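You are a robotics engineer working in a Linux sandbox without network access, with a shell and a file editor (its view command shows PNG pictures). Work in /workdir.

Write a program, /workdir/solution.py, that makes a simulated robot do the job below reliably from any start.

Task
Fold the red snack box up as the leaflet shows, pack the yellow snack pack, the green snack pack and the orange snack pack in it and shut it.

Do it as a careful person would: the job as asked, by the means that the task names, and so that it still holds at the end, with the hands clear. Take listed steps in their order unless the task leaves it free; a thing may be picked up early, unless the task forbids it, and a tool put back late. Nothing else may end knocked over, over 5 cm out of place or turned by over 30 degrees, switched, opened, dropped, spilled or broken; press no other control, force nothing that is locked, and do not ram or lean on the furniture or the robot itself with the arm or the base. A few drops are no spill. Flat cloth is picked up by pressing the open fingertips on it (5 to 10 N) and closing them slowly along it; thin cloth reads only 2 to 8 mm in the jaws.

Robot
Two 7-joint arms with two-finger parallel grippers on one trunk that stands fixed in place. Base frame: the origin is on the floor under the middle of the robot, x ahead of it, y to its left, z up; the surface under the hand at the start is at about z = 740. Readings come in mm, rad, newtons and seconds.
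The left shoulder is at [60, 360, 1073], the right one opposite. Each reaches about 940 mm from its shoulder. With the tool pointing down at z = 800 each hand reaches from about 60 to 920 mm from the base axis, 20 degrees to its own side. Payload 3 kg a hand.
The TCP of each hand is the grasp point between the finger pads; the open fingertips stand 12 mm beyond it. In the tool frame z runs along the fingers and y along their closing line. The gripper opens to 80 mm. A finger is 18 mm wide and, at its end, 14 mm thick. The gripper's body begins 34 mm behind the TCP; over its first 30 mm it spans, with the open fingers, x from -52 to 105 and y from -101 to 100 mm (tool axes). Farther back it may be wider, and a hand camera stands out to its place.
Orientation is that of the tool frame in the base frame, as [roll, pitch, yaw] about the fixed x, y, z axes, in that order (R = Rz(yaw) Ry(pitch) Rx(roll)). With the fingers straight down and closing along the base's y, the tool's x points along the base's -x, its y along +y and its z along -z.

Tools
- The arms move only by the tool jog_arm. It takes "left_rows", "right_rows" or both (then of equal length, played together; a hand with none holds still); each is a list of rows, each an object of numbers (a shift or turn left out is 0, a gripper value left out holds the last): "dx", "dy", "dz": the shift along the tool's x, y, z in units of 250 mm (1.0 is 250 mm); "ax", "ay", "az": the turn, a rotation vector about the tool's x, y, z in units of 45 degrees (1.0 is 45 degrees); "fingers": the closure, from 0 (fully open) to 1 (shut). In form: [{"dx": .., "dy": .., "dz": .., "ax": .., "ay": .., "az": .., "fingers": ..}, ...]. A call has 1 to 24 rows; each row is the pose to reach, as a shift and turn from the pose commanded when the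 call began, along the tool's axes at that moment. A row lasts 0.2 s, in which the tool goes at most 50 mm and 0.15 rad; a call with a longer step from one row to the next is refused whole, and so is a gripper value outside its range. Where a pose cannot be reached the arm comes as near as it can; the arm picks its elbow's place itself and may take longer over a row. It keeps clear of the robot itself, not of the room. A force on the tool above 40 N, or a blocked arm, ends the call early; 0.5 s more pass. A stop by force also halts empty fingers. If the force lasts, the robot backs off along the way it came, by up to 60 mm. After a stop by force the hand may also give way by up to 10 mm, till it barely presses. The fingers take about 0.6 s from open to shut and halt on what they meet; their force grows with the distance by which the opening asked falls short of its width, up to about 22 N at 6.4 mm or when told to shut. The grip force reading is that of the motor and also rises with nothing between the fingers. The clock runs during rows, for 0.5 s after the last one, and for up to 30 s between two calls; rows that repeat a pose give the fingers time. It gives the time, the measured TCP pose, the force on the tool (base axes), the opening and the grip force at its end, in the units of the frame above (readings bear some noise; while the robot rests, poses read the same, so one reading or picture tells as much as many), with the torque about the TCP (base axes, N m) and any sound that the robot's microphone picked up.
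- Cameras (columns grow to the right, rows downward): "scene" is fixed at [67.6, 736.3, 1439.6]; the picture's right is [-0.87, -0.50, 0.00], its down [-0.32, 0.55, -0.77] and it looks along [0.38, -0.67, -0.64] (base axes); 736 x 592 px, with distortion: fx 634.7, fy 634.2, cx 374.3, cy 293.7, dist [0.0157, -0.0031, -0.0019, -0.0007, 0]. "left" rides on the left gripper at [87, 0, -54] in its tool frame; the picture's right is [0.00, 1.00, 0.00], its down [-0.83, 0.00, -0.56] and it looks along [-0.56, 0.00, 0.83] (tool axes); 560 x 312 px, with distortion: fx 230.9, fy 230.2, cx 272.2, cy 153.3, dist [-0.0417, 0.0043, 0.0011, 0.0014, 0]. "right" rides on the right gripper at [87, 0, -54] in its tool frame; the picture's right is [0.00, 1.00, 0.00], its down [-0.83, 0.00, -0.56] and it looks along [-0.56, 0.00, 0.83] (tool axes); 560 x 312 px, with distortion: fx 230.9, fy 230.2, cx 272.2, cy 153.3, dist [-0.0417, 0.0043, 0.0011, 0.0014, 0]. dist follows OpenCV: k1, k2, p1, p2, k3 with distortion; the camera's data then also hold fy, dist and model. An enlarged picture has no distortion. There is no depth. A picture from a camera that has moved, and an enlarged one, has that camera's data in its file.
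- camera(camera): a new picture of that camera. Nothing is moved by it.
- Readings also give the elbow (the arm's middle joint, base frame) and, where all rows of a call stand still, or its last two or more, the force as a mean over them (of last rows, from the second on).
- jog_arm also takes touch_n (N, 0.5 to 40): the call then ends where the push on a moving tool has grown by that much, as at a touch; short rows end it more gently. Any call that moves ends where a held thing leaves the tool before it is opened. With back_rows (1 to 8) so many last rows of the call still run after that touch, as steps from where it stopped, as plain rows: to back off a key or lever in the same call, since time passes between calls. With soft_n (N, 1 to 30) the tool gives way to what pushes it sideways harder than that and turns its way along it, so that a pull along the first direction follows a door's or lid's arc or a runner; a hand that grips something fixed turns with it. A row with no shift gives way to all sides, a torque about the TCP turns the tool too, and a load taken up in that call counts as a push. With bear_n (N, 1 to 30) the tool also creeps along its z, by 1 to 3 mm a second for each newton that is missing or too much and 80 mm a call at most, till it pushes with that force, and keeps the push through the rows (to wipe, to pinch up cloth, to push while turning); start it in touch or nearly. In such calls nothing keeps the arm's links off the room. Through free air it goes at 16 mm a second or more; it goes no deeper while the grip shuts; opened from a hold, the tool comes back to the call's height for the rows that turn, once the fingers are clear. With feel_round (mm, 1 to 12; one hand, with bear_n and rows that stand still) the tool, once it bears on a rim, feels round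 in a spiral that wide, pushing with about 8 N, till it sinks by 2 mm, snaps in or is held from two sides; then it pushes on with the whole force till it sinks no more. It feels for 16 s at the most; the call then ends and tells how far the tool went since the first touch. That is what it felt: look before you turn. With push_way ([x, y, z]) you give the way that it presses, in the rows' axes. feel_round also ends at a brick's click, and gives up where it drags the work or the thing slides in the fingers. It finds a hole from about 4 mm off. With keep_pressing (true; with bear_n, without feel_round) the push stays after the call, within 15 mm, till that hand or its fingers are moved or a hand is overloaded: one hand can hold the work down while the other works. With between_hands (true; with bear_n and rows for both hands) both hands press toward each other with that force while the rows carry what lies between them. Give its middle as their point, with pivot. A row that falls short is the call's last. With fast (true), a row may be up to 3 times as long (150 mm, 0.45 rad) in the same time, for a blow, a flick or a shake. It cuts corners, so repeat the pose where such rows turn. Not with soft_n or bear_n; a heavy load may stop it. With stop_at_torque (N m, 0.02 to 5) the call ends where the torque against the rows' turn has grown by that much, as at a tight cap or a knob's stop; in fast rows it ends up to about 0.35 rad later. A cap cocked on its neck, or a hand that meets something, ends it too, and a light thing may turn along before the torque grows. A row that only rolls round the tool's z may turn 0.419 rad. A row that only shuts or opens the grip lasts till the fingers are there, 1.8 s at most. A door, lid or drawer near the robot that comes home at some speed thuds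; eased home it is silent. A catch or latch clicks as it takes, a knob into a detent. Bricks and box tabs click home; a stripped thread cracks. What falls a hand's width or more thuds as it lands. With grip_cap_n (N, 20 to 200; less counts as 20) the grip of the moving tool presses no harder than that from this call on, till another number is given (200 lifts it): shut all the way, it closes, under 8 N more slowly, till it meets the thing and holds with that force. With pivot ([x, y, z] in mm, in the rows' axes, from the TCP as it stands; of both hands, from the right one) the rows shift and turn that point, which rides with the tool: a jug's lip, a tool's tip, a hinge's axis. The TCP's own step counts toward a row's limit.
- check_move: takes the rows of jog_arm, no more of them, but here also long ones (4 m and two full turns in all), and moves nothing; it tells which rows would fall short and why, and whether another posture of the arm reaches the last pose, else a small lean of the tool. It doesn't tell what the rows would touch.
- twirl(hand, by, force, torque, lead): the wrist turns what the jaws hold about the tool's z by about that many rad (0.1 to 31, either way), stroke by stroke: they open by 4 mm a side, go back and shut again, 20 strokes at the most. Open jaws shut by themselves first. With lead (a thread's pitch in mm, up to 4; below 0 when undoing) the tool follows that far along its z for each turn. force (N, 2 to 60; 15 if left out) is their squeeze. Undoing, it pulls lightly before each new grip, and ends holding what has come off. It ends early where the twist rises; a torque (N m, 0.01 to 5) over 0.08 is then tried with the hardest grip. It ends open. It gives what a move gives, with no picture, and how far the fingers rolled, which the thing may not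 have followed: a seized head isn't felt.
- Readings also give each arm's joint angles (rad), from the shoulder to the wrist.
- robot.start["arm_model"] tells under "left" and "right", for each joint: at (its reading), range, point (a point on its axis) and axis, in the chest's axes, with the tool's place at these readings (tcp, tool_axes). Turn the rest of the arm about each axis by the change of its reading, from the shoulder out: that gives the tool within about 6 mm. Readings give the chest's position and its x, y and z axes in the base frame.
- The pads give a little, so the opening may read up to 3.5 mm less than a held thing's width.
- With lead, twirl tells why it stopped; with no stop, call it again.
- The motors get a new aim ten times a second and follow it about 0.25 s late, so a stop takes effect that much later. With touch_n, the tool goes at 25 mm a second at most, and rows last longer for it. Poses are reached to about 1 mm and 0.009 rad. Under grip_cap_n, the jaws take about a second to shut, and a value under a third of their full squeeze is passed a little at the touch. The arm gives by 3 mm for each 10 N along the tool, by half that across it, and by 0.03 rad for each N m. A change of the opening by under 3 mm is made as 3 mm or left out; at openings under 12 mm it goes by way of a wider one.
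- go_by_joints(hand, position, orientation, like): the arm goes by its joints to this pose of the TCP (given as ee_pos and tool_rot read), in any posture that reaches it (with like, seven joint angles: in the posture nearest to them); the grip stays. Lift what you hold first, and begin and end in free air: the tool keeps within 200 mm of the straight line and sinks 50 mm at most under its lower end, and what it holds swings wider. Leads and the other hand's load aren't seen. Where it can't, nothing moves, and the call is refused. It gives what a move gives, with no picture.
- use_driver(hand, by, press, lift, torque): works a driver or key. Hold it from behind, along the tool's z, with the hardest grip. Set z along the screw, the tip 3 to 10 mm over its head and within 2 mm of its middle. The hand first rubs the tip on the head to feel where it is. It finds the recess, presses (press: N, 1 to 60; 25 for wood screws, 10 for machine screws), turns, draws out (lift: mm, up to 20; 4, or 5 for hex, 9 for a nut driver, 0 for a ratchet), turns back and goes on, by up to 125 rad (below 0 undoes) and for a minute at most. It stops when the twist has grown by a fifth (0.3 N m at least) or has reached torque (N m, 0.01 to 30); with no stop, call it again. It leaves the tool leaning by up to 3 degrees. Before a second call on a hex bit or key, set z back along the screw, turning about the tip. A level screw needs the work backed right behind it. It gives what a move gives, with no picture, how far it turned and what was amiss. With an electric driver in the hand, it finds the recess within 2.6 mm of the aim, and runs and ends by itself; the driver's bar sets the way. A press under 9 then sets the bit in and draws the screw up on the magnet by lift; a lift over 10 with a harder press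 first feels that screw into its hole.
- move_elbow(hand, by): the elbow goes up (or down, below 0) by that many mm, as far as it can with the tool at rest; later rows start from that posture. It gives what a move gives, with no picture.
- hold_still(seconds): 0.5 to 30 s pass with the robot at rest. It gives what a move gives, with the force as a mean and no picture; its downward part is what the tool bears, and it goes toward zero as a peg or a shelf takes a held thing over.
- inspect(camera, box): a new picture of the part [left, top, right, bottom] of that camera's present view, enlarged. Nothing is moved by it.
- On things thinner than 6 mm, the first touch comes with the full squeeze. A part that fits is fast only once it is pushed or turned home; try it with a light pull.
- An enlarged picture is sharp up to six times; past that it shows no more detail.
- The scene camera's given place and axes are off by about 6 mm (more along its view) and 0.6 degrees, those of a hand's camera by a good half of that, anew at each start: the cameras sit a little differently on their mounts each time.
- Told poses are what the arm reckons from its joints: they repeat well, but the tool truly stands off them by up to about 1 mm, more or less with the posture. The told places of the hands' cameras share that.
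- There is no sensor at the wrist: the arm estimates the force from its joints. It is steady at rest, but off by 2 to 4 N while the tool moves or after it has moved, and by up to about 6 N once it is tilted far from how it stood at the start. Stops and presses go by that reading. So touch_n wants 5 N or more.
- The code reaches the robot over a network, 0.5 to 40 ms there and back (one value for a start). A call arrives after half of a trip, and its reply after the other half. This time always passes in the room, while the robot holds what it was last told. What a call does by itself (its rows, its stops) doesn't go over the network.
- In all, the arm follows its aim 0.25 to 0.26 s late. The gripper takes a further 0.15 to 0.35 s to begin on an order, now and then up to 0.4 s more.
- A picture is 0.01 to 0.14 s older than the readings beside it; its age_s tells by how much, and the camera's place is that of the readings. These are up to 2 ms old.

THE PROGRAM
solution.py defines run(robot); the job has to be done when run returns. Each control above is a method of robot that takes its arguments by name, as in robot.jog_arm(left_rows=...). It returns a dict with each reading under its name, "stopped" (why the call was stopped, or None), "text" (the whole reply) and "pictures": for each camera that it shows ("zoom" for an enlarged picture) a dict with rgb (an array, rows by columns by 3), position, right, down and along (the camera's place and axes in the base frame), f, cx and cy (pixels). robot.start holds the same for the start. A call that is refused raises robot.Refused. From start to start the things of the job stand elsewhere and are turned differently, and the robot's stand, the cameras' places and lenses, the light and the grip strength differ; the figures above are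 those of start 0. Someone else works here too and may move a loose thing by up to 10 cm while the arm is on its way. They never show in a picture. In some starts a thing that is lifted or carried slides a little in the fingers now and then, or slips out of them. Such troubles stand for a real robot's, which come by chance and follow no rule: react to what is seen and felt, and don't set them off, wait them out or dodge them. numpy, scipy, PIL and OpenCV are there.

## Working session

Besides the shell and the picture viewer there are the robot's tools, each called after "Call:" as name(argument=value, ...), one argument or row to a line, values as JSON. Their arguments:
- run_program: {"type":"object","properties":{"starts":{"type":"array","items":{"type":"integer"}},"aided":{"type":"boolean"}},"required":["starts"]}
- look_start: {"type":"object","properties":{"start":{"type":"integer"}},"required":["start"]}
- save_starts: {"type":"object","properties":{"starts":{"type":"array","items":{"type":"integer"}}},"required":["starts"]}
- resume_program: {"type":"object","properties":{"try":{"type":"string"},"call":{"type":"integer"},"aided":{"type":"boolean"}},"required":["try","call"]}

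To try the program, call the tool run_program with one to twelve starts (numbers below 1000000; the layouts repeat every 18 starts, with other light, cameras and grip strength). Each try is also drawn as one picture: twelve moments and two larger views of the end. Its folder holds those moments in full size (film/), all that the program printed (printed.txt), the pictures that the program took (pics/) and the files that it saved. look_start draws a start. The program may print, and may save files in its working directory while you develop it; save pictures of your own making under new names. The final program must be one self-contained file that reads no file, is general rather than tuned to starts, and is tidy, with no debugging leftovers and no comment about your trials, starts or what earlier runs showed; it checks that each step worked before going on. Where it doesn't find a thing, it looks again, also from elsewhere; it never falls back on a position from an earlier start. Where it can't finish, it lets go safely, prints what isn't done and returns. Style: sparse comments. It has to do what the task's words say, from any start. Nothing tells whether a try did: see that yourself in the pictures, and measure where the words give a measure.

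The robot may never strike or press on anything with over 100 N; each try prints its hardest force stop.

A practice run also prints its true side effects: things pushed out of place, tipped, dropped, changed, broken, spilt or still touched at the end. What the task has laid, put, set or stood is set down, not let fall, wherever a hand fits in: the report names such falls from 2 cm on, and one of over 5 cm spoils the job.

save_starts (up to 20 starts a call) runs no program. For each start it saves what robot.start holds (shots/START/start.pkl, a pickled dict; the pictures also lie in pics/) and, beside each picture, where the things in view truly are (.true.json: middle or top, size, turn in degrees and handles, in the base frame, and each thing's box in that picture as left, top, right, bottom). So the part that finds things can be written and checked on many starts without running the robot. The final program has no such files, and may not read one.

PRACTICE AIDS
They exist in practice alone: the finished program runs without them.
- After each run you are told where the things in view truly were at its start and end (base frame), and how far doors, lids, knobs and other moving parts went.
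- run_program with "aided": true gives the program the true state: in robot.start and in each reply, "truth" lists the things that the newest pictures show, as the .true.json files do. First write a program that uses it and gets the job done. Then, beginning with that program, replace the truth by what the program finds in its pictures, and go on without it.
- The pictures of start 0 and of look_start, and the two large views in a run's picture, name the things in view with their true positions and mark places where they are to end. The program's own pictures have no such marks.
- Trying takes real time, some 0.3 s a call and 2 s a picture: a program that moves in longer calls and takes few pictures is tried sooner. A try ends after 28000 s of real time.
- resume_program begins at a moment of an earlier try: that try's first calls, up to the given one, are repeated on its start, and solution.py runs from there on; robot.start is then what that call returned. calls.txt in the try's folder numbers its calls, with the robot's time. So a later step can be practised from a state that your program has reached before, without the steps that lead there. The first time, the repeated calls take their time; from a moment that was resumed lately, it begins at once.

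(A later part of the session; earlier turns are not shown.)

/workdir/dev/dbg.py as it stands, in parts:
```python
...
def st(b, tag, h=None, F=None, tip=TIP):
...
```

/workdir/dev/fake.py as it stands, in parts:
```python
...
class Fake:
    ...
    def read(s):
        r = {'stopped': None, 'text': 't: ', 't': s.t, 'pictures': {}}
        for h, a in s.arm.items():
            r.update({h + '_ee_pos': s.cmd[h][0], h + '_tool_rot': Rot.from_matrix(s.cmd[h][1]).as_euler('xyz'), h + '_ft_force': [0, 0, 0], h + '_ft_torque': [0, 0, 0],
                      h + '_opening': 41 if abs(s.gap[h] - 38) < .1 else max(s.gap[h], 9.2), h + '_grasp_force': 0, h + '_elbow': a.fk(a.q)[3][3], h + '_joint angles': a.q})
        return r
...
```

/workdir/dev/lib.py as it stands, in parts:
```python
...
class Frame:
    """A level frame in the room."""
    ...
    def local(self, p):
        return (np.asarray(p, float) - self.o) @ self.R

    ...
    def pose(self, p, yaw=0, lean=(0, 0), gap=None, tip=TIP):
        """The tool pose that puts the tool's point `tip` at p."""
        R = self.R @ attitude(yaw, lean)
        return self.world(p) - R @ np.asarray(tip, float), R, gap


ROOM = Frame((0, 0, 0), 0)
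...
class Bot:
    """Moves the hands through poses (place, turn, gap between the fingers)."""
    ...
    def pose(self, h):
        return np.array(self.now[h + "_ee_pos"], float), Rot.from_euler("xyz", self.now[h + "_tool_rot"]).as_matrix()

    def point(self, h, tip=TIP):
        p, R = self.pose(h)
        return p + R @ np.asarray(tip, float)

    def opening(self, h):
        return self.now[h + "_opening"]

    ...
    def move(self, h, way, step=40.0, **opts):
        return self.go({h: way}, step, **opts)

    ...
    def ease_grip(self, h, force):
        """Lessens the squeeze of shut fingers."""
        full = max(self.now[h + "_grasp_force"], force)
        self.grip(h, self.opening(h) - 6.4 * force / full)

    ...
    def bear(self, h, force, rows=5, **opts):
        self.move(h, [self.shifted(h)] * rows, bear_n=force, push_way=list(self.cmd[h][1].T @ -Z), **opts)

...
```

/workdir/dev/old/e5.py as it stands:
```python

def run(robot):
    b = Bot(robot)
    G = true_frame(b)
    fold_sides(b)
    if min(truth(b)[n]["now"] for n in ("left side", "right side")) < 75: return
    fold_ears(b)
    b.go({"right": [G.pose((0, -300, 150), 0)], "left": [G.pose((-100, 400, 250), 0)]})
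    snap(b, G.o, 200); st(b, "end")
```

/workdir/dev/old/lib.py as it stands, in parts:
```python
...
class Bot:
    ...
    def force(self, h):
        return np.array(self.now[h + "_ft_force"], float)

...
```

View /workdir/runs/055_start0/film.png

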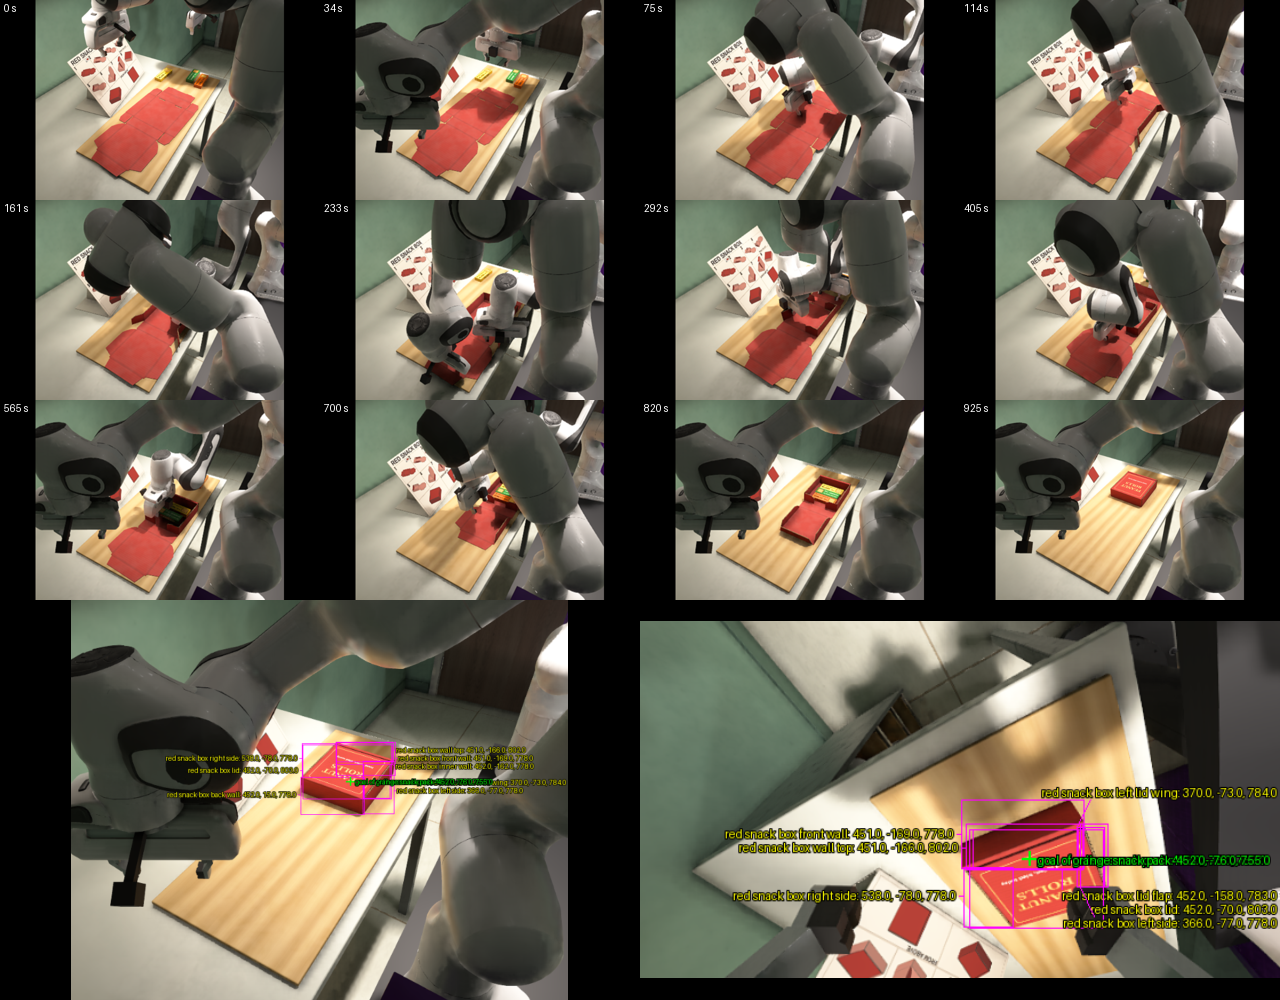

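```bash
cd /workdir && sed -n '/=== lock the front/,$p' runs/055_start5/printed.txt | head -40 | cut -c1-200; echo ------; grep -n '!\|FAIL\|: ' runs/055_start0/printed.txt | cut -c1-220; echo -----; sed -n '/=== lock the front/,/=== pack/p' runs/055_start0/printed.txt | cut -c1-200
```

```text
=== lock the front wall call 161 t=350
in z0=0.0 t=366 [ -11.7 -208.3   -0.1] F[-0.8 -9.6  4.8] box 562,159,753 y-1 t0 FW=0
18 t=368 [ -12.  -202.2   26.3] F[-0.5 -5.8  1. ] box 562,160,753 y-1 t0 FW=9 WT=9 IW=8
55 t=370 [ -11.6 -157.7   69. ] F[-1.1 -7.1  3.2] box 562,160,753 y-1 t0 FW=27 WT=40 IW=14
90 t=373 [ -11.4 -130.2   66.4] F[ 0.4 -2.3  4.9] box 562,160,753 y-1 t0 FW=56 WT=54 IW=13
roll t=374 [ -11.3 -116.9   63.5] F[-0.5 -2.3  5.3] box 562,160,753 y-1 t0 FW=64 WT=58
roll t=375 [ -11.4 -105.3   56.3] F[-0.2 -2.2  5.7] box 562,160,753 y-1 t0 FW=68 WT=66
roll t=376 [-11.5 -94.7  51.4] F[-0.1 -3.2  5.2] box 562,160,753 y-1 t0 FW=70 WT=77
roll t=377 [-11.6 -86.7  46.4] F[-0.3 -2.9  4.3] box 562,160,753 y-1 t0 FW=72 WT=87 IW=10
roll t=378 [-11.6 -78.1  45.5] F[ 0.  -2.6  5.5] box 562,159,753 y-1 t0 FW=87 WT=80 IW=8
down t=379 [-11.2 -76.5  40.3] F[ 1.  -1.2  4.4] box 562,159,753 y-1 t0 FW=90 WT=87
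down t=381 [-11.6 -78.1  33.1] F[-0.2 -6.9  3.8] box 562,160,754 y-1 t0 WT=98 IW=18
down t=383 [-11.5 -77.4  26.9] F[1.4 0.5 5.2] box 562,160,753 y-1 t0 WT=96 IW=27
down t=385 [-10.9 -80.9  20.1] F[-0.9 -4.  11.3] box 562,160,753 y-1 t0 WT=98 IW=52
pinch 22.1 19N t=388 [-10. -83.  14.] F[ 0.9  0.  11.2] box 562,160,753 y-1 t0 FW=89 WT=94 IW=66
pinch 21.9 19N t=389 [-10.  -83.2  14. ] F[ 0.8  2.5 10.7] box 562,160,753 y-1 t0 IW=68
pinch 21.6 18N t=391 [-10.  -83.3  14. ] F[ 0.7  2.2 10.7] box 562,160,753 y-1 t0 WT=92
pinch 21.3 18N t=392 [-10.  -83.4  14. ] F[ 0.8  1.9 10.9] box 562,160,753 y-1 t0 IW=70
pinch 20.2 20N t=394 [-10.1 -83.8  14. ] F[ 1.2  2.4 10.7] box 562,159,753 y-1 t0 WT=88 IW=75
pinch 19.7 19N t=396 [-10.1 -84.2  14. ] F[ 3.8  3.6 10.2] box 562,159,753 y-1 t0 WT=86 IW=78
released t=402 box 562,159,753 y-1 t0 FW=52 WT=57 IW=44
SEE#17 l share 0.94 at 561.9 159.5 -1.1 err -0.1 0.5 -0.1 FW=50(52)
in z0=-0.0 t=431 [ -10.6 -204.9    2. ] F[-2.  -5.5  5.8] box 562,158,753 y-1 t0 FW=60 WT=64
18 t=432 [ -11.2 -198.9   25.8] F[-0.2  0.7  1.3] box 562,158,753 y-1 t0 FW=52 WT=57
55 t=434 [ -11.4 -156.8   68.3] F[ 0.2 -1.8  1.9] box 562,158,753 y-1 t0 
90 t=438 [ -10.8 -130.    65.8] F[-1.4 -3.9  0.7] box 562,158,753 y-1 t0 
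roll t=438 [ -10.8 -116.4   62.5] F[-0.7 -2.9  1.9] box 562,158,753 y-1 t0 
roll t=439 [ -11.3 -104.3   55.9] F[-1.4 -2.   1.2] box 562,158,753 y-1 t0 
roll t=440 [-11.3 -97.5  54. ] F[ -5.5 -10.7  12.6] box 562,158,753 y-1 t0 FW=56 WT=54 IW=46
roll t=441 [-11.2 -91.   57. ] F[-10.3 -16.1  29.2] box 562,158,753 y-1 t0 FW=65 WT=34 IW=58
   ! t=442.3 stopped in row 2 (right hand): the force on the tool passed its limit at 45 N  L[-0.1  1.6  3.3] R[-0.3 -1.5  1. ]
lock the front wall: stopped in row 2 (right hand): the force on the tool passed its limit at 45 N (the readings are from after the stop); the commanded pose is now the measured one
FAIL call 214 t=442 box 564,168,754 y-1 t0 FW=62 IW=62
SEE#18 l share 0.95 at 563.6 169.2 -1.2 err -0.4 1.2 -0.2 FW=46(52)
in z0=-0.2 t=474 [ -11.1 -204.1    2.1] F[ 1.  -4.4  5. ] box 564,168,753 y-1 t0 FW=59 WT=69 IW=44
18 t=476 [ -11.7 -199.4   26.2] F[ 1.1 -0.7  1.9] box 564,168,753 y-1 t0 FW=52 WT=56
55 t=478 [ -11.6 -156.1   68. ] F[ 0.6 -0.4  1.7] box 564,168,753 y-1 t0 
90 t=481 [ -11.4 -129.2   65. ] F[-1.9 -2.3  2.8] box 564,168,753 y-1 t0 
roll t=482 [ -12.1 -116.2   63.1] F[-2.3 -2.2  2.6] box 564,168,753 y-1 t0 
roll t=483 [ -11.6 -104.2   56.1] F[-0.3  0.1  3.3] box 564,168,753 y-1 t0 
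------
6:{'left': array([-1.1,  1.2,  1.3,  0.1,  0.1, -0.2]), 'right': array([-4.2, -2.9,  3.6, -0.3, -0.3, -0.3])}
73:   ! t=363.6 right off by [  0.7   0.4 -16.1] F [-1.9 -0.3  4.8]
74:   ! t=365.1 stopped in row 1 (left hand): the force on the tool passed its limit at 40 N  L[ 0.4  1.9 -1.4] R[-0.2  1.   1.3]
75:lock the front wall: stopped in row 1 (left hand): the force on the tool passed its limit at 40 N (the readings are from after the stop); the commanded pose is now the measured one
76:FAIL call 173 t=365 box 380,95,754 y-4 t0 FW=2
96:   HEARD heard: click, click
139:   ! t=599.2 stopped in row 12 (right hand): the force on the tool passed its limit at 40 N  L[ 1.9  0.1 -0.5] R[-2.1  0.1  2.2]
-----
=== lock the front wall call 146 t=320
in z0=0.3 t=337 [ -11.8 -208.7    0.4] F[ -1.  -12.9   2.3] box 380,100,753 y-4 t0 
18 t=339 [ -12.1 -201.4   27.1] F[-2.2 -6.4  1. ] box 380,101,753 y-4 t0 FW=7 WT=11 IW=10
55 t=341 [ -11.4 -156.9   68.1] F[-0.7 -1.6 -0.5] box 380,101,753 y-4 t0 FW=25 WT=44 IW=14
90 t=344 [ -11.9 -129.2   66.2] F[1.2 2.5 0.7] box 380,101,753 y-4 t0 FW=7 WT=18 IW=-1
roll t=345 [ -11.6 -115.5   63. ] F[ 1.3  2.2 -0.3] box 380,101,753 y-4 t0 
roll t=346 [ -11.8 -103.5   56. ] F[0.5 1.9 0.5] box 380,101,753 y-4 t0 
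roll t=347 [-11.7 -93.2  50.1] F[1.5 1.7 0.2] box 380,100,753 y-4 t0 
roll t=348 [-11.2 -84.7  46. ] F[1.1 2.6 1.1] box 380,100,753 y-4 t0 
roll t=349 [-11.3 -77.2  43.4] F[2.3 1.2 1.9] box 380,100,753 y-4 t0 
down t=350 [-11.6 -75.8  38.2] F[-0.4  1.1 -0.9] box 380,100,753 y-4 t0 
down t=351 [-11.5 -75.1  33. ] F[-1.   1.7 -0.1] box 380,100,753 y-4 t0 
down t=352 [-11.4 -76.   23.6] F[ 0.   1.3 -1.6] box 380,100,753 y-4 t0 
down t=354 [-10.9 -78.9  16.2] F[-2.2  1.8 -1.5] box 380,100,753 y-4 t0 
pinch 0.0 17N t=357 [-11.4 -83.7   9.3] F[-0.3  1.1  0.3] box 380,100,753 y-4 t0 
eased 17 t=358 box 380,100,753 y-4 t0 
palm t=360 [-11.4 -83.8   3. ] F[-4.5 -4.3 18.3] box 380,100,753 y-4 t0 
palm t=363 [-11.4 -83.8   2.9] F[-6.7 -7.2 29. ] box 380,100,753 y-4 t0 
   ! t=363.6 right off by [  0.7   0.4 -16.1] F [-1.9 -0.3  4.8]
   ! t=365.1 stopped in row 1 (left hand): the force on the tool passed its limit at 40 N  L[ 0.4  1.9 -1.4] R[-0.2  1.   1.3]
lock the front wall: stopped in row 1 (left hand): the force on the tool passed its limit at 40 N (the readings are from after the stop); the commanded pose is now the measured one
FAIL call 173 t=365 box 380,95,754 y-4 t0 FW=2
SEE#18 l share 0.86 at 379.8 94.8 -3.6 err -0.2 -0.2 0.4 FW=7(6)
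in z0=0.3 t=401 [ -11.6 -208.2    1.2] F[ -4.4 -11.3   4.2] box 380,95,753 y-4 t0 WT=27 IW=4
18 t=402 [ -12.  -199.5   26.6] F[-1.7  1.2  0. ] box 380,95,753 y-4 t0 FW=10 WT=20 IW=1
55 t=405 [ -11.7 -157.5   68.7] F[-0.7 -1.3  0. ] box 380,95,754 y-4 t0 FW=30 WT=42 IW=9
90 t=408 [ -11.5 -130.    66.9] F[0.4 0.7 2. ] box 380,95,753 y-4 t0 FW=63 WT=47 IW=11
roll t=408 [ -11.5 -116.3   63.9] F[0.7 1.6 2.3] box 380,95,753 y-4 t0 FW=70 WT=50
roll t=409 [ -11.6 -104.3   56.7] F[-0.2  1.4  1.9] box 380,95,753 y-4 t0 FW=75 WT=59
roll t=410 [-11.5 -93.9  51.9] F[0.2 1.2 3.5] box 380,95,753 y-4 t0 FW=77 WT=70
roll t=411 [-11.6 -86.1  47.3] F[0.4 0.9 3.1] box 380,95,753 y-4 t0 FW=80 WT=79
roll t=413 [-11.4 -78.7  45.3] F[ 0.7 -0.2  3.4] box 380,95,753 y-4 t0 FW=88 IW=8
down t=414 [-11.5 -77.5  40.4] F[-1.  -1.7  4.5] box 380,95,753 y-4 t0 FW=90 WT=88
down t=415 [-11.6 -76.6  35.2] F[-1.5 -1.4  4.1] box 380,95,753 y-4 t0 WT=97
down t=417 [-11.  -77.5  24.8] F[ 1.9 -1.8  4.3] box 380,95,753 y-4 t0 IW=33
down t=418 [-11.  -80.9  17. ] F[ 0.5 -1.3  5.5] box 380,95,753 y-4 t0 IW=53
pinch 22.4 18N t=422 [-11.2 -83.4  10.5] F[0.7 2.  4.1] box 380,95,753 y-4 t0 WT=89 IW=73
pinch 20.2 18N t=423 [-11.1 -84.5  10.6] F[2.  3.  4.4] box 380,95,753 y-4 t0 WT=83 IW=82
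pinch 13.8 16N t=425 [-11.  -87.4  10.7] F[0.4 0.1 5.5] box 380,95,753 y-4 t0 WT=71 IW=102
pinch 9.3 22N t=427 [-11.1 -89.9  10.5] F[-0.2 -0.1  4.4] box 380,94,753 y-4 t0 IW=109
eased 13 t=429 box 380,94,753 y-4 t0 
   HEARD heard: click, click
palm t=432 [-10.6 -90.    6.6] F[-6.2 -3.8 20.7] box 380,94,753 y-4 t0 WT=81 IW=100
released t=437 box 380,94,753 y-4 t0 IW=98
SEE#19 l share 0.98 at 380.0 94.7 -3.7 err -0.0 0.7 0.3 FW=88(90)
seat t=460 [-47.5 -76.4  50. ] F[-1.1  0.7 14.9] box 380,94,753 y-4 t0 WT=91 IW=88
seat t=467 [ 45.9 -77.8  49.7] F[-5.6  0.1 15. ] box 380,94,754 y-4 t0 WT=94 IW=85
SEE#20 l share 0.98 at 379.9 93.6 -3.6 err -0.1 0.6 0.4 FW=88(90)
=== pack the snacks call 235 t=477
```

```bash
cd /workdir/dev && cat e5.py b.sh dbg.py; sed -n 170,192p ../runs/055_start5/calls.txt | cut -c1-160
```

```text
def run(robot):
    b = Bot(robot); h = "right"; F = Frame((487.5, 275.3, 752.2), -0.1)
    g = lambda: "gap %.1f grip %.1f" % (b.opening(h), b.now["right_grasp_force"])
    st(b, "start " + g(), h, F)
    b.grip(h, 6.5); st(b, "weak " + g(), h, F)
    for force in (10, 16, 22, 29):
        b.bear(h, force, 8); st(b, "bear %d " % force + g(), h, F)
        if "click" in b.now["text"]: print([k for k in b.now if k not in robot.start]); break
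    b.shift(h, 7 * Z); st(b, "eased", h, F)
    b.grip(h, 60); st(b, "open", h, F)
    b.release(h, 80); st(b, "up", h, F)
#!/bin/bash
# b.sh [run step] [until]: debug build, optionally resuming a step of a run
cd /workdir/dev
cat lib.py see.py fold.py pack.py lid.py job.py dbg.py main.py > ../solution.py
if [ -n "$1" ]; then
  d=$(ls -d ../runs/$1* | head -1)
  echo "RESUME = $(grep "'step': '$2" $d/states.txt | head -1 | cut -c8-)" >> ../solution.py
  grep "=== $2" $d/printed.txt
fi
[ -n "$3" ] && echo "UNTIL = '$3'" >> ../solution.py
python3 -m py_compile ../solution.py

SHORT = {"left side": "nS", "right side": "fS", "left front ear": "nFE", "right front ear": "fFE", "left back ear": "nBE", "right back ear": "fBE",
         "front wall": "FW", "wall top": "WT", "inner wall": "IW", "back wall": "BW", "lid": "LID", "left lid wing": "nW", "right lid wing": "fW", "lid flap": "FL"}


def _trace(self, part, opts):
    self.ncall = getattr(self, "ncall", 0) + 1
    t = self.now["text"]
    head = t[:t.find("t: ")].strip() if not t.startswith("t: ") else ""
    tail = [l for l in t.split("\n") if not l.startswith(("t:", "left_", "right_", "chest", "left joints", "right joints"))]
    msg = " ".join(l for l in tail if not l.startswith("stops so far"))
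    if "bear_n" in opts and not self.now["stopped"]: msg = t[t.find("heard"):].split("\n")[0] if "heard" in t else ""
    if "held thing left" in msg and len(msg) < 125: msg = "(left tool)"
    E = self.__dict__.setdefault("E", {})
    with open("joints.txt", "a") as f:
        for h in part: f.write("%.1f %s %s\n" % (self.now["t"], h, " ".join("%.3f" % x for x in (*self.now[h + "_joint angles"], *self.now[h + "_elbow"], *self.pose(h)[0], *yaw_lean(self.pose(h)[1], h)))))
    for h in HANDS:
        e = np.array(self.now[h + "_elbow"]); p = self.pose(h)[0]
        sh = vec(60, 360 if h == "left" else -360, 1073); w = p - 210 * self.pose(h)[1][:, 2]
        ax = (w - sh) / np.linalg.norm(w - sh); r = e - sh - ax * ((e - sh) @ ax); up = Z - ax * ax[2]
        sw = np.degrees(np.arctan2(np.cross(up, r) @ ax, up @ r)) * (-1 if h == "left" else 1)
        if abs(sw) > 40 and abs(sw - E.get(h, 0)) > 10:
            print("   elbow t=%.0f %s swing %.0f at %s" % (self.now["t"], h, sw, e.round())); E[h] = sw
    if "heard" in t: print("   HEARD", t[t.find("heard"):].split("\n")[0]); msg = msg.replace("heard", "")
    if "passed its limit" in msg: msg = msg[:msg.find("(the read")] + " L%s R%s" % (self.force("left"), self.force("right"))
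    if msg and msg != "(left tool)" and "click" not in msg and not ("touch_n" in opts and "as much as was asked" in msg and len(msg) < 175):
        print("   ! t=%.1f" % self.now["t"], msg[:260])
    for h, v in part.items():
        e = self.pose(h)[0] - v[-1][0]
        if not self.now["stopped"] and np.linalg.norm(e) > 16:
            print("   ! t=%.1f" % self.now["t"], h, "off by", e, "F", self.force(h))
Bot.trace = _trace


def truth(b):
    T = b.__dict__.setdefault("T", {})
    b.fresh = set()
    for t in b.now.get("truth") or []:
        n = t["name"].replace("red snack box ", "").replace("order box ", "").replace("red snack ", "").replace(" snack pack", "")
        T[n] = t; b.fresh.add(n)
    return T


def true_frame(b):
    t = truth(b)["box"]
    return Frame((t["centre"][0], t["centre"][1], 752), t["yaw"])


def st(b, tag, h=None, F=None, tip=TIP):
    T = truth(b); L0 = b.__dict__.setdefault('L0', {})
    s = "%s t=%.0f" % (tag, b.now["t"])
    if h:
        s += " %s F%s" % ((F or ROOM).local(b.point(h, tip)), b.force(h))
    if "box" in T:
        s += " box %d,%d,%d y%d t%d" % (*T["box"]["centre"], T["box"]["yaw"], T["box"]["tilt"])
    s += " " + " ".join("%s=%.0f" % (SHORT[n], T[n]["now"]) for n in SHORT if n in b.fresh and (abs(T[n]["now"] - L0.get(n, 0)) > 1.5 or tag == "end"))
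    L0.update({n: T[n]["now"] for n in SHORT if n in b.fresh and abs(T[n]["now"] - L0.get(n, 0)) > 1.5})
    if "lid" in b.fresh and "back wall" not in b.fresh and "box" in T:
        p = true_frame(b).local(T["lid"]["centre"]); L = T["lid"]["now"]
        s += " bw~%.0f" % (np.degrees(np.arctan2(p[2] - 1.5, p[1] - 91.8) - np.arctan2(86.5 * cs(L)[1], 49 + 86.5 * cs(L)[0])))
    print(s)


def snap(b, at=None, size=200, cam="scene"):
    if at is None:
        b.now.update(b.robot.camera(camera=cam))
        return b.now["pictures"][cam]
    if not hasattr(b, "scene"):
        b.scene = b.robot.start.get("pictures", {}).get("scene") or snap(b)
    c = b.scene
    d = np.asarray(at, float) - c["position"]
    z = d @ c["along"]
    u, v = c["cx"] + c["f"] * (d @ c["right"]) / z, c["cy"] + c["f"] * (d @ c["down"]) / z
    r = c["f"] * size / z
    box = [max(0, u - r), max(0, v - 0.8 * r), min(736, u + r), min(592, v + 0.8 * r)]
    b.now.update(b.robot.inspect(camera="scene", box=[int(x) for x in box]))
    return b.now["pictures"]["zoom"]


from scipy.spatial import cKDTree


def _box(x, y, z, s=7):
    g = [np.linspace(a, c, max(2, int((c - a) / s) + 1)) for a, c in (x, y, z)]
    P = np.stack(np.meshgrid(*g, indexing="ij"), -1)
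    m = np.ones(P.shape[:3], bool); m[1:-1, 1:-1, 1:-1] = False
    return P[m]


_a = np.radians(np.arange(0, 360, 10))
_BODY = np.vstack([_box((-30, 30), (-101, 101), (-100, -34)), _box((-52, -30), (-25, 25), (-100, -34)), _box((30, 115), (-22, 22), (-90, -45))] +
                  [np.c_[55 * np.cos(_a), 55 * np.sin(_a), np.full(36, z)] for z in range(-270, -100, 10)])


def hand_points(p, R, gap):
    f = [_box((-9, 9), sorted((s * gap / 2, s * (gap / 2 + w))), z, 5) for s in (-1, 1) for w, z in ((14, (-8, 12)), (25, (-34, -20)))]
    return p + np.vstack([_BODY] + f) @ R.T


def _clear(self, part):
    worst = (1e9, 0)
    n = len(next(iter(part.values())))
    for k in sorted(set(range(0, n, 3)) | {n - 1}):
        P = []
        for h in HANDS:
            p, R, g = part[h][k] if h in part else (*self.pose(h), None)
            P.append((p, R, self.now[h + "_opening"] if g is None else g))
        if np.linalg.norm(P[0][0] - P[1][0]) > 400: continue
        d = cKDTree(hand_points(*P[0])).query(hand_points(*P[1]), distance_upper_bound=40)[0].min()
        worst = min(worst, (d, k))
    if worst[0] < 6: print("   HANDS %.0f mm apart, row %d, t=%.1f" % (*worst, self.now["t"]))


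def _trace2(self, part, opts):
    _trace(self, part, opts); _clear(self, part)
Bot.trace = _trace2


def tag(b, name):
    pass


np.set_printoptions(precision=1, suppress=True)
Bot.force = lambda self, h: np.array(self.now[h + "_ft_force"], float)
_call = Bot.call
def _call2(self, tool, **a):
    self.n = getattr(self, "n", 0) + 1
    _call(self, tool, **a); truth(self)
Bot.call = _call2
import pickle, copy
LOG = []
_look = Bot.look
def _look2(self, h):
    v = _look(self, h)
    LOG.append(dict(hand=h, cam=v.c, pose=self.pose(h), gap=self.opening(h), mount=self.mounts[h].copy(), truth=copy.deepcopy(truth(self)), n=self.n, stage=getattr(self, "stage", "")))
    return v
Bot.look = _look2
NAMES = {n.replace("left", "near").replace("right", "far").replace("lid wing", "wing").replace("lid flap", "flap").replace("front wall", "front").replace("wall top", "rim").replace("inner wall", "inner").replace("back wall", "back"): n for n in SHORT}


def seen(job, view, state, share, panels):
    b = job.b; T = truth(b)
    LOG[-1].update(before=dict(job.box), state=dict(state), share=share, panels=panels)
    s = "SEE#%d %s share %.2f at %.1f %.1f %.1f" % (len(LOG) - 1, view.hand[0], share, state["x"], state["y"], state["yaw"])
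    if "box" in T:
        s += " err %.1f %.1f %.1f" % (state["x"] - T["box"]["centre"][0], state["y"] - T["box"]["centre"][1], state["yaw"] - T["box"]["yaw"])
    print(s, " ".join("%s=%.0f(%s)" % (SHORT[NAMES[n]], state[n], "%.0f" % T[NAMES[n]]["now"] if NAMES[n] in T else "?") for n in panels))


def rep(job, what):
    T = truth(job.b)
    if what == "board":
        t = T.get("board"); print("board", job.board.o, job.board.yaw, t and (t["centre"], t["yaw"]))
    elif what == "ears":
        print("EARS", " ".join("%s=%.0f(%.0f)" % (SHORT[NAMES[n]], job.box[n], T[NAMES[n]]["now"] if NAMES[n] in T else -999) for n in EARS.values()))
    else:
        print("PACKS#%d" % (len(LOG) - 1), " | ".join("%s %s" % (n[0], job.F.local(P.o)[:2].round()) + (" err %s %.0f" % ((P.o - T[n]["centre"])[:2].round(), wrap(P.yaw - T[n]["yaw"], 0, 180)) if n in T else "") for n, P in job.packs.items()))


def fail(job):
    st(job.b, "FAIL call %d" % job.b.n); snap(job.b, job.F.world((0, 50, 40)), 260)


def mark(job, name):
    b = job.b; b.stage = name
    print("=== %s call %d t=%.0f" % (name, getattr(b, "n", 0), b.now["t"]))
    print("#STATE", repr(dict(step=name, box={k: round(float(v), 2) for k, v in job.box.items()}, mounts={h: m.round(3).tolist() for h, m in b.mounts.items()},
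                          board=job.board and (job.board.o.round(1).tolist(), job.board.yaw), packs={n: (P.o.round(1).tolist(), round(P.yaw, 1)) for n, P in job.packs.items()})), file=open("states.txt", "a"))


RESUME = None
def resume(job, steps):
    if RESUME:
        job.box = dict(RESUME["box"]); job.board = Frame(*RESUME["board"]); job.packs = {n: Frame(*p) for n, p in RESUME["packs"].items()}
        for h in HANDS: job.b.mounts[h][:] = RESUME["mounts"][h]
        steps = steps[[n for n, _ in steps].index(RESUME["step"]):]
    return steps[:[n for n, _ in steps].index(UNTIL) + 1] if UNTIL else steps
UNTIL = None


def finish(job):
    snap(job.b, job.F.world((0, 0, 30)), 170); st(job.b, "end")
    pickle.dump(LOG, open("views.pkl", "wb"))
170 368.1 s jog_arm
171 370.2 s jog_arm
172 371.8 s jog_arm
173 373.1 s jog_arm
174 374.0 s jog_arm
175 374.9 s jog_arm
176 376.3 s jog_arm
177 377.3 s jog_arm
178 378.2 s jog_arm
179 379.1 s jog_arm
180 380.9 s jog_arm
181 382.8 s jog_arm
182 384.4 s jog_arm
183 385.1 s jog_arm
184 386.4 s jog_arm
185 387.9 s jog_arm
186 389.4 s jog_arm
187 391.0 s jog_arm
188 392.5 s jog_arm
189 394.5 s jog_arm
190 396.1 s jog_arm
191 399.2 s jog_arm
192 400.5 s jog_arm
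```

```bash
cd /workdir/dev && grep "'lock the front" ../runs/055_start5/states.txt | cut -c1-200 && cat > e6.py <<'EOF'
def run(robot):
    b = Bot(robot); h = "right"; u = -12
    F = Frame((FX, FY, FZ), FYAW)
    b.cmd[h] = F.pose((u, -92.8, 20), 0, (0, -14), 34, (0, -17, 12))[:2]
    g = lambda: "gap %.1f grip %.1f" % (b.opening(h), b.now["right_grasp_force"])
    st(b, "start " + g(), h, F)
    for z, lean, gap in ((13, 8, 31), (6, 0, 31), (10, 0, 31)):
        b.move(h, [F.pose((u, -92.8, z), 0, (0, -lean), gap, (0, -gap / 2, 12))], 4); st(b, "down " + g(), h, F)
    for k in range(8):
        v = -94 + max(b.opening(h) - 6, 9) / 2
        b.move(h, [F.pose((u, v, 10), gap=0)] * 5); st(b, "pinch " + g(), h, F)
        if b.opening(h) < 9.8: break
EOF
python3 - <<'EOF'
import re
s=[l for l in open('/workdir/runs/055_start5/states.txt') if 'lock the front' in l][0]
d=eval(s[7:])['box']
t=open('/workdir/dev/e6.py').read().replace('FX',str(d['x'])).replace('FYAW',str(d['yaw'])).replace('FY',str(d['y'])).replace('FZ',str(d['z']))
open('/workdir/dev/e6.py','w').write(t)
EOF
cat lib.py see.py fold.py pack.py lid.py job.py dbg.py e6.py > ../solution.py
```

```text
#STATE {'step': 'lock the front wall', 'box': {'x': 561.03, 'y': 160.34, 'z': 752.7, 'yaw': -0.97, 'near side': 91.53, 'near front ear': 89.0, 'near back ear': 89.0, 'far side': 89.77, 'far front ear'
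```

Call:
resume_program(
  try="055_start5",
  call=180,
  aided=true,
)

```text
start 5: the program ran to its end; ended at 397 s after 11 calls; force stops 1, the hardest at 40 N; side effects: order is still touched; order front is still touched; order inner is still touched; order lid is still touched; picture: runs/056_start5/film.png
truly, at the start (base frame, mm): red snack box middle [636.0, 153.0, 753.0], turned -1.0 degrees; yellow snack pack middle [758.0, -195.0, 762.0], turned 14.0 degrees; red snack box inside top [636.0, 155.0, 755.0], turned -1.0 degrees; green snack pack middle [720.0, -82.0, 762.0], turned 11.0 degrees; orange snack pack middle [479.0, -183.0, 762.0], turned -68.0 degrees; red snack box left side middle [525.0, 154.0, 753.0], turned to 0.0 degrees (shut 90.0, open 0.0); red snack box left back ear middle [526.0, 270.0, 753.0], turned to 0.0 degrees (shut 90.0, open 0.0); red snack box left front ear middle [524.0, 37.0, 753.0], turned to -0.0 degrees (shut 90.0, open 0.0); order box board middle [636.0, 160.0, 746.0], turned -91.0 degrees; red snack box back wall middle [637.0, 270.0, 753.0], turned to -0.0 degrees (shut 90.0, open 0.0); red snack box front wall middle [635.0, 37.0, 753.0], turned to -0.0 degrees (shut 90.0, open 0.0); red snack box inner wall middle [635.0, -18.0, 753.0], turned to 0.0 degrees (shut 90.0, open 0.0); red snack box wall top middle [635.0, 9.0, 753.0], turned to -0.0 degrees (shut 90.0, open 0.0); red snack box left lid wing middle [537.0, 385.0, 753.0], turned to 0.0 degrees (shut 90.0, open 0.0); red snack box right side middle [747.0, 152.0, 753.0], turned to 0.0 degrees (shut 90.0, open 0.0); red snack box lid middle [638.0, 381.0, 753.0], turned to 0.0 degrees (shut 90.0, open 0.0)
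truly, at the end (base frame, mm): red snack box middle [562.0, 160.0, 753.0], turned -1.0 degrees; yellow snack pack middle [758.0, -195.0, 762.0], turned 14.0 degrees; red snack box inside top [562.0, 161.0, 755.0], turned -1.0 degrees; green snack pack middle [720.0, -82.0, 762.0], turned 11.0 degrees; orange snack pack middle [480.0, -182.0, 762.0], turned -68.0 degrees; red snack box front wall middle [560.0, 68.0, 778.0], turned to 88.7 degrees (shut 90.0, open 0.0); red snack box inner wall middle [560.0, 83.0, 779.0], turned to 64.1 degrees (shut 90.0, open 0.0); red snack box wall top middle [560.0, 71.0, 802.0], turned to 95.6 degrees (shut 90.0, open 0.0); red snack box back wall middle [565.0, 276.0, 753.0], turned to -0.0 degrees (shut 90.0, open 0.0); red snack box left front ear middle [503.0, 73.0, 778.0], turned to 89.6 degrees (shut 90.0, open 0.0); red snack box right back ear middle [623.0, 247.0, 778.0], turned to 89.0 degrees (shut 90.0, open 0.0); red snack box right front ear middle [617.0, 70.0, 778.0], turned to 89.5 degrees (shut 90.0, open 0.0); red snack box left back ear middle [505.0, 250.0, 778.0], turned to 89.3 degrees (shut 90.0, open 0.0); red snack box lid middle [567.0, 387.0, 753.0], turned to 0.0 degrees (shut 90.0, open 0.0); red snack box left side middle [476.0, 162.0, 778.0], turned to 90.5 degrees (shut 90.0, open 0.0); order box board middle [637.0, 160.0, 746.0], turned -91.0 degrees
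truly, parts that move: red snack box left side turns from 90 (shut) to 0 (open) degrees: 0 at the start, 0 to 156.5 on the way, 90.5 at the end; red snack box left back ear turns from 90 (shut) to 0 (open) degrees: 0 at the start, -64.4 to 153.2 on the way, 89.3 at the end; red snack box left front ear turns from 90 (shut) to 0 (open) degrees: -0 at the start, -64.4 to 154.7 on the way, 89.6 at the end; red snack box back wall turns from 90 (shut) to 0 (open) degrees: -0 at the start, -0.5 to 2.2 on the way, -0 at the end; red snack box front wall turns from 90 (shut) to 0 (open) degrees: -0 at the start, -2.2 to 90.5 on the way, 88.7 at the end; red snack box inner wall turns from 90 (shut) to 0 (open) degrees: 0 at the start, 0 to 64.1 on the way, 64.1 at the end; red snack box wall top turns from 90 (shut) to 0 (open) degrees: -0 at the start, -0.1 to 98.5 on the way, 95.6 at the end; red snack box left lid wing turns from 90 (shut) to 0 (open) degrees: 0 at the start, 0 to 0.1 on the way, 0.1 at the end
start gap 32.4 grip 9.1 t=381 [-11.7 -78.2  33.3] F[-0.2 -6.9  3.8] box 562,160,754 y-1 t0 nS=90 fS=90 nFE=90 fFE=90 nBE=89 fBE=89 FW=90 WT=98 IW=18
down gap 32.1 grip 5.0 t=383 [-10.8 -78.   29.2] F[-2.6 -7.9 13.7] box 562,160,753 y-1 t0 IW=28
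   HANDS 5 mm apart, row 2, t=384.4
down gap 32.7 grip 7.3 t=384 [ -9.8 -76.8  20.4] F[ 0.  -8.5 14.1] box 562,160,753 y-1 t0 IW=40
   HANDS 4 mm apart, row 0, t=385.1
down gap 32.9 grip 7.0 t=385 [ -9.8 -76.8  20.4] F[ 2.6 -6.1  6.9] box 562,160,753 y-1 t0 
pinch gap 20.8 grip 20.4 t=387 [ -9.9 -82.2  19.5] F[  1.6 -11.4   7.4] box 562,160,753 y-1 t0 IW=60
pinch gap 19.7 grip 18.3 t=388 [-10.3 -83.4  19.4] F[5.1 1.5 4.8] box 562,160,753 y-1 t0 FW=89 IW=62
pinch gap 19.7 grip 17.9 t=390 [-10.4 -83.5  19.4] F[4.8 1.1 4.9] box 562,160,753 y-1 t0 WT=97
pinch gap 19.7 grip 18.0 t=391 [-10.3 -83.5  19.4] F[4.5 1.  4.8] box 562,160,753 y-1 t0 
pinch gap 19.7 grip 17.7 t=393 [-10.4 -83.6  19.4] F[4.3 0.7 5. ] box 562,160,753 y-1 t0 
pinch gap 19.7 grip 18.0 t=394 [-10.4 -83.6  19.4] F[4.2 0.7 4.9] box 562,160,753 y-1 t0 
pinch gap 19.4 grip 17.8 t=396 [-10.4 -83.7  19.4] F[4.2 0.4 5.1] box 562,160,753 y-1 t0 IW=64
pinch gap 19.4 grip 17.6 t=397 [-10.5 -83.7  19.5] F[4.1 0.3 5.3] box 562,160,753 y-1 t0
```

```bash
cd /workdir/dev && python3 - <<'EOF'
s=open('dbg.py').read()
s=s.replace('''        s += " %s F%s" % ((F or ROOM).local(b.point(h, tip)), b.force(h))
''','''        s += " %s F%s" % ((F or ROOM).local(b.point(h, tip)), b.force(h))
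        if GAPS: s += " gap %.1f/%.0fN" % (b.opening(h), b.now[h + "_grasp_force"])
''').replace("def st(b,","GAPS = True\ndef st(b,")
open('dbg.py','w').write(s)
EOF
cat > e6.py <<'EOF'
def run(robot):
    b = Bot(robot); h = "right"; u = -12
    F = Frame((561.03, 160.34, 752.7), -0.97)
    def outer(v, z, lean=0, gap=0):
        return F.pose((u, v, z), 0, (0, lean), gap, (0, gap / 2 + 14, 12))
    b.cmd[h] = outer(-91.3, 88, -30, 60)[:2]
    st(b, "start", h, F)
    for v, z, gap in ((-78, 85, 60), (-66, 78, 60), (-60, 70, 50), (-55, 64, 43), (-49, 60, 38)):
        b.move(h, [outer(v, z, -30, gap)], 7); st(b, "roll", h, F)
    for z, lean, gap in ((30, 27, 38), (26, 22, 38), (20, 14, 34), (13, 8, 31), (6, 0, 31), (10, 0, 31)):
        b.move(h, [F.pose((u, -92.8, z), 0, (0, -lean), gap, (0, -gap / 2, 12))], 4); st(b, "down", h, F)
    for k in range(8):
        v = -94 + max(b.opening(h) - 6, 9) / 2
        b.move(h, [F.pose((u, v, 10), gap=0)] * 5); st(b, "pinch", h, F)
        if b.opening(h) < 9.8: break
EOF
cat lib.py see.py fold.py pack.py lid.py job.py dbg.py e6.py > ../solution.py
```

```text
(no output)
```

Call:
resume_program(
  try="055_start5",
  call=173,
  aided=true,
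)

```text
start 5: the program ran to its end; ended at 401 s after 21 calls; force stops 1, the hardest at 40 N; side effects: order is still touched; order front is still touched; order inner is still touched; order lid is still touched; order roll is still touched; picture: runs/057_start5/film.png
truly, at the start (base frame, mm): red snack box middle [636.0, 153.0, 753.0], turned -1.0 degrees; yellow snack pack middle [758.0, -195.0, 762.0], turned 14.0 degrees; red snack box inside top [636.0, 155.0, 755.0], turned -1.0 degrees; green snack pack middle [720.0, -82.0, 762.0], turned 11.0 degrees; orange snack pack middle [479.0, -183.0, 762.0], turned -68.0 degrees; red snack box left side middle [525.0, 154.0, 753.0], turned to 0.0 degrees (shut 90.0, open 0.0); red snack box left back ear middle [526.0, 270.0, 753.0], turned to 0.0 degrees (shut 90.0, open 0.0); red snack box left front ear middle [524.0, 37.0, 753.0], turned to -0.0 degrees (shut 90.0, open 0.0); order box board middle [636.0, 160.0, 746.0], turned -91.0 degrees; red snack box back wall middle [637.0, 270.0, 753.0], turned to -0.0 degrees (shut 90.0, open 0.0); red snack box front wall middle [635.0, 37.0, 753.0], turned to -0.0 degrees (shut 90.0, open 0.0); red snack box inner wall middle [635.0, -18.0, 753.0], turned to 0.0 degrees (shut 90.0, open 0.0); red snack box wall top middle [635.0, 9.0, 753.0], turned to -0.0 degrees (shut 90.0, open 0.0); red snack box left lid wing middle [537.0, 385.0, 753.0], turned to 0.0 degrees (shut 90.0, open 0.0); red snack box right side middle [747.0, 152.0, 753.0], turned to 0.0 degrees (shut 90.0, open 0.0); red snack box lid middle [638.0, 381.0, 753.0], turned to 0.0 degrees (shut 90.0, open 0.0)
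truly, at the end (base frame, mm): red snack box middle [563.0, 157.0, 755.0], turned -1.0 degrees; yellow snack pack middle [758.0, -195.0, 762.0], turned 14.0 degrees; red snack box inside top [563.0, 159.0, 756.0], turned -1.0 degrees; green snack pack middle [720.0, -82.0, 762.0], turned 11.0 degrees; orange snack pack middle [480.0, -182.0, 762.0], turned -68.0 degrees; red snack box inner wall middle [561.0, 76.0, 783.0], turned to 94.0 degrees (shut 90.0, open 0.0); red snack box front wall middle [561.0, 65.0, 781.0], turned to 88.9 degrees (shut 90.0, open 0.0); red snack box back wall middle [565.0, 273.0, 753.0], turned to 0.7 degrees (shut 90.0, open 0.0); red snack box wall top middle [561.0, 69.0, 806.0], turned to 75.8 degrees (shut 90.0, open 0.0); red snack box left front ear middle [504.0, 70.0, 780.0], turned to 89.6 degrees (shut 90.0, open 0.0); red snack box right back ear middle [624.0, 245.0, 778.0], turned to 89.0 degrees (shut 90.0, open 0.0); red snack box right front ear middle [619.0, 68.0, 780.0], turned to 89.6 degrees (shut 90.0, open 0.0); red snack box left back ear middle [506.0, 247.0, 778.0], turned to 89.3 degrees (shut 90.0, open 0.0); red snack box lid middle [567.0, 384.0, 753.0], turned to 0.0 degrees (shut 90.0, open 0.0); red snack box left side middle [477.0, 159.0, 779.0], turned to 90.5 degrees (shut 90.0, open 0.0); order box board middle [637.0, 160.0, 746.0], turned -91.0 degrees
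truly, parts that move: red snack box left side turns from 90 (shut) to 0 (open) degrees: 0 at the start, 0 to 156.5 on the way, 90.5 at the end; red snack box left back ear turns from 90 (shut) to 0 (open) degrees: 0 at the start, -64.4 to 153.2 on the way, 89.3 at the end; red snack box left front ear turns from 90 (shut) to 0 (open) degrees: -0 at the start, -64.4 to 154.7 on the way, 89.6 at the end; red snack box back wall turns from 90 (shut) to 0 (open) degrees: -0 at the start, -0.5 to 2.2 on the way, 0.7 at the end; red snack box front wall turns from 90 (shut) to 0 (open) degrees: -0 at the start, -2.2 to 90.5 on the way, 88.9 at the end; red snack box inner wall turns from 90 (shut) to 0 (open) degrees: 0 at the start, 0 to 94 on the way, 94 at the end; red snack box wall top turns from 90 (shut) to 0 (open) degrees: -0 at the start, -0.1 to 98.6 on the way, 75.8 at the end; red snack box left lid wing turns from 90 (shut) to 0 (open) degrees: 0 at the start, 0 to 0.1 on the way, 0.1 at the end
start t=373 [ -11.6 -130.2   66.4] F[ 0.4 -2.3  4.9] gap 60.2/0N box 562,160,753 y-1 t0 nFE=90 fFE=90 nBE=89 fBE=89 FW=56 WT=54 IW=13
roll t=374 [ -11.2 -117.9   63.5] F[-0.6 -2.5  4.6] gap 60.2/0N box 562,160,753 y-1 t0 FW=63 WT=58
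roll t=375 [ -11.7 -105.2   56.3] F[-1.  -2.4  5.3] gap 60.2/0N box 562,160,753 y-1 t0 nS=90 FW=68 WT=67
roll t=376 [-11.3 -94.3  51.3] F[-0.5 -3.   5.2] gap 50.5/0N box 562,160,753 y-1 t0 FW=70 WT=77
roll t=377 [-11.5 -86.8  46.7] F[-0.5 -3.   3.7] gap 43.5/0N box 562,160,753 y-1 t0 FW=72 WT=87 IW=10
roll t=378 [-11.9 -78.2  45.7] F[ 1.  -2.4  5.6] gap 39.4/2N box 562,159,753 y-1 t0 fS=90 FW=88 WT=79 IW=7
down t=379 [-11.7 -76.4  40.9] F[ 0.4 -1.7  5.5] gap 38.9/1N box 562,159,753 y-1 t0 FW=90 WT=86
down t=381 [-11.7 -76.1  34.8] F[ 0.6 -3.9  6.5] gap 37.8/1N box 562,159,753 y-1 t0 WT=97 IW=10
down t=384 [-11.  -76.7  27.6] F[ 0.5 -6.3  9.2] gap 34.0/7N box 562,160,753 y-1 t0 IW=30
down t=387 [-11.5 -78.2  19.1] F[0.8 2.2 2. ] gap 31.3/1N box 562,160,753 y-1 t0 IW=46
   HANDS 5 mm apart, row 3, t=387.9
down t=388 [-11.  -78.2   5.1] F[-1.2  0.4  5.2] gap 31.1/1N box 562,160,753 y-1 t0 IW=55
   HANDS 4 mm apart, row 0, t=388.6
down t=389 [-11.  -78.5   7.7] F[-0.6  2.   0.9] gap 31.6/2N box 562,160,755 y-1 t1 FW=89
pinch t=390 [-10.8 -82.3   9.2] F[-2.7  0.8  2.2] gap 23.2/21N box 563,159,755 y-1 t1 WT=89 IW=73
pinch t=392 [-10.4 -83.6   9. ] F[-0.2  7.3  2. ] gap 22.7/21N box 563,158,755 y-1 t1 IW=75
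pinch t=393 [-10.8 -84.8   9.2] F[0.1 6.9 2.1] gap 22.4/20N box 563,157,755 y-1 t1 WT=87 IW=76
pinch t=395 [-10.6 -85.2   9.3] F[0.1 5.4 2. ] gap 21.6/21N box 563,157,755 y-1 t1 WT=85 IW=80
pinch t=396 [-10.4 -85.8   9.1] F[0.3 4.2 2.1] gap 20.5/21N box 563,157,755 y-1 t1 WT=82 IW=83
pinch t=398 [-10.7 -86.4   8.8] F[0.3 4.  2.1] gap 19.4/21N box 563,157,755 y-1 t1 WT=80 IW=87
pinch t=399 [-10.7 -86.9   9.3] F[0.6 4.6 1.9] gap 18.4/21N box 563,157,755 y-1 t1 WT=78 IW=90
pinch t=401 [-10.8 -87.6   9.1] F[0.2 3.2 1.8] gap 17.0/21N box 563,157,755 y-1 t1 WT=76 IW=94
```

```bash
cd /workdir/dev
cat > e6.py <<'EOF'
def run(robot):
    b = Bot(robot); h = "right"; u = -12
    F = Frame((561.03, 160.34, 752.7), -0.97)
    def outer(v, z, lean=0, gap=0):
        return F.pose((u, v, z), 0, (0, lean), gap, (0, gap / 2 + 14, 12))
    b.cmd[h] = outer(-91.3, 88, -30, 60)[:2]
    for v, z, gap in ((-78, 85, 60), (-66, 78, 60), (-60, 70, 50), (-55, 64, 43), (-49, 60, 38)):
        b.move(h, [outer(v, z, -30, gap)], 7)
    for z, lean, gap in ((30, 27, 38), (26, 22, 38), (20, 14, 34), (13, 8, 31), (6, 0, 31), (9, -4, 31)):
        b.move(h, [F.pose((u, -92.8, z), 0, (0, -lean), gap, (0, -gap / 2, 12))], 4); st(b, "down", h, F)
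    for k in range(8):
        v = -94 + max(b.opening(h) - 6, 9) / 2
        b.move(h, [F.pose((u, v, 10), 0, (0, lean), 0) for lean in (4, 4, 4, 2, 0, -2, -4, -6, -8, -8)]); st(b, "pinch", h, F)
        if b.opening(h) < 9.8: break
    b.move(h, [F.pose((u, -89.5, 9.5), 0, (0, 0), 0)] * 3); st(b, "straight", h, F)
    b.ease_grip(h, 15); st(b, "eased", h, F)
    for force in (19, 29):
        b.bear(h, force, 10); st(b, "palm", h, F)
        if "click" in b.now["text"]:
            break
EOF
cat lib.py see.py fold.py pack.py lid.py job.py dbg.py e6.py > ../solution.py
```

```text
(no output)
```

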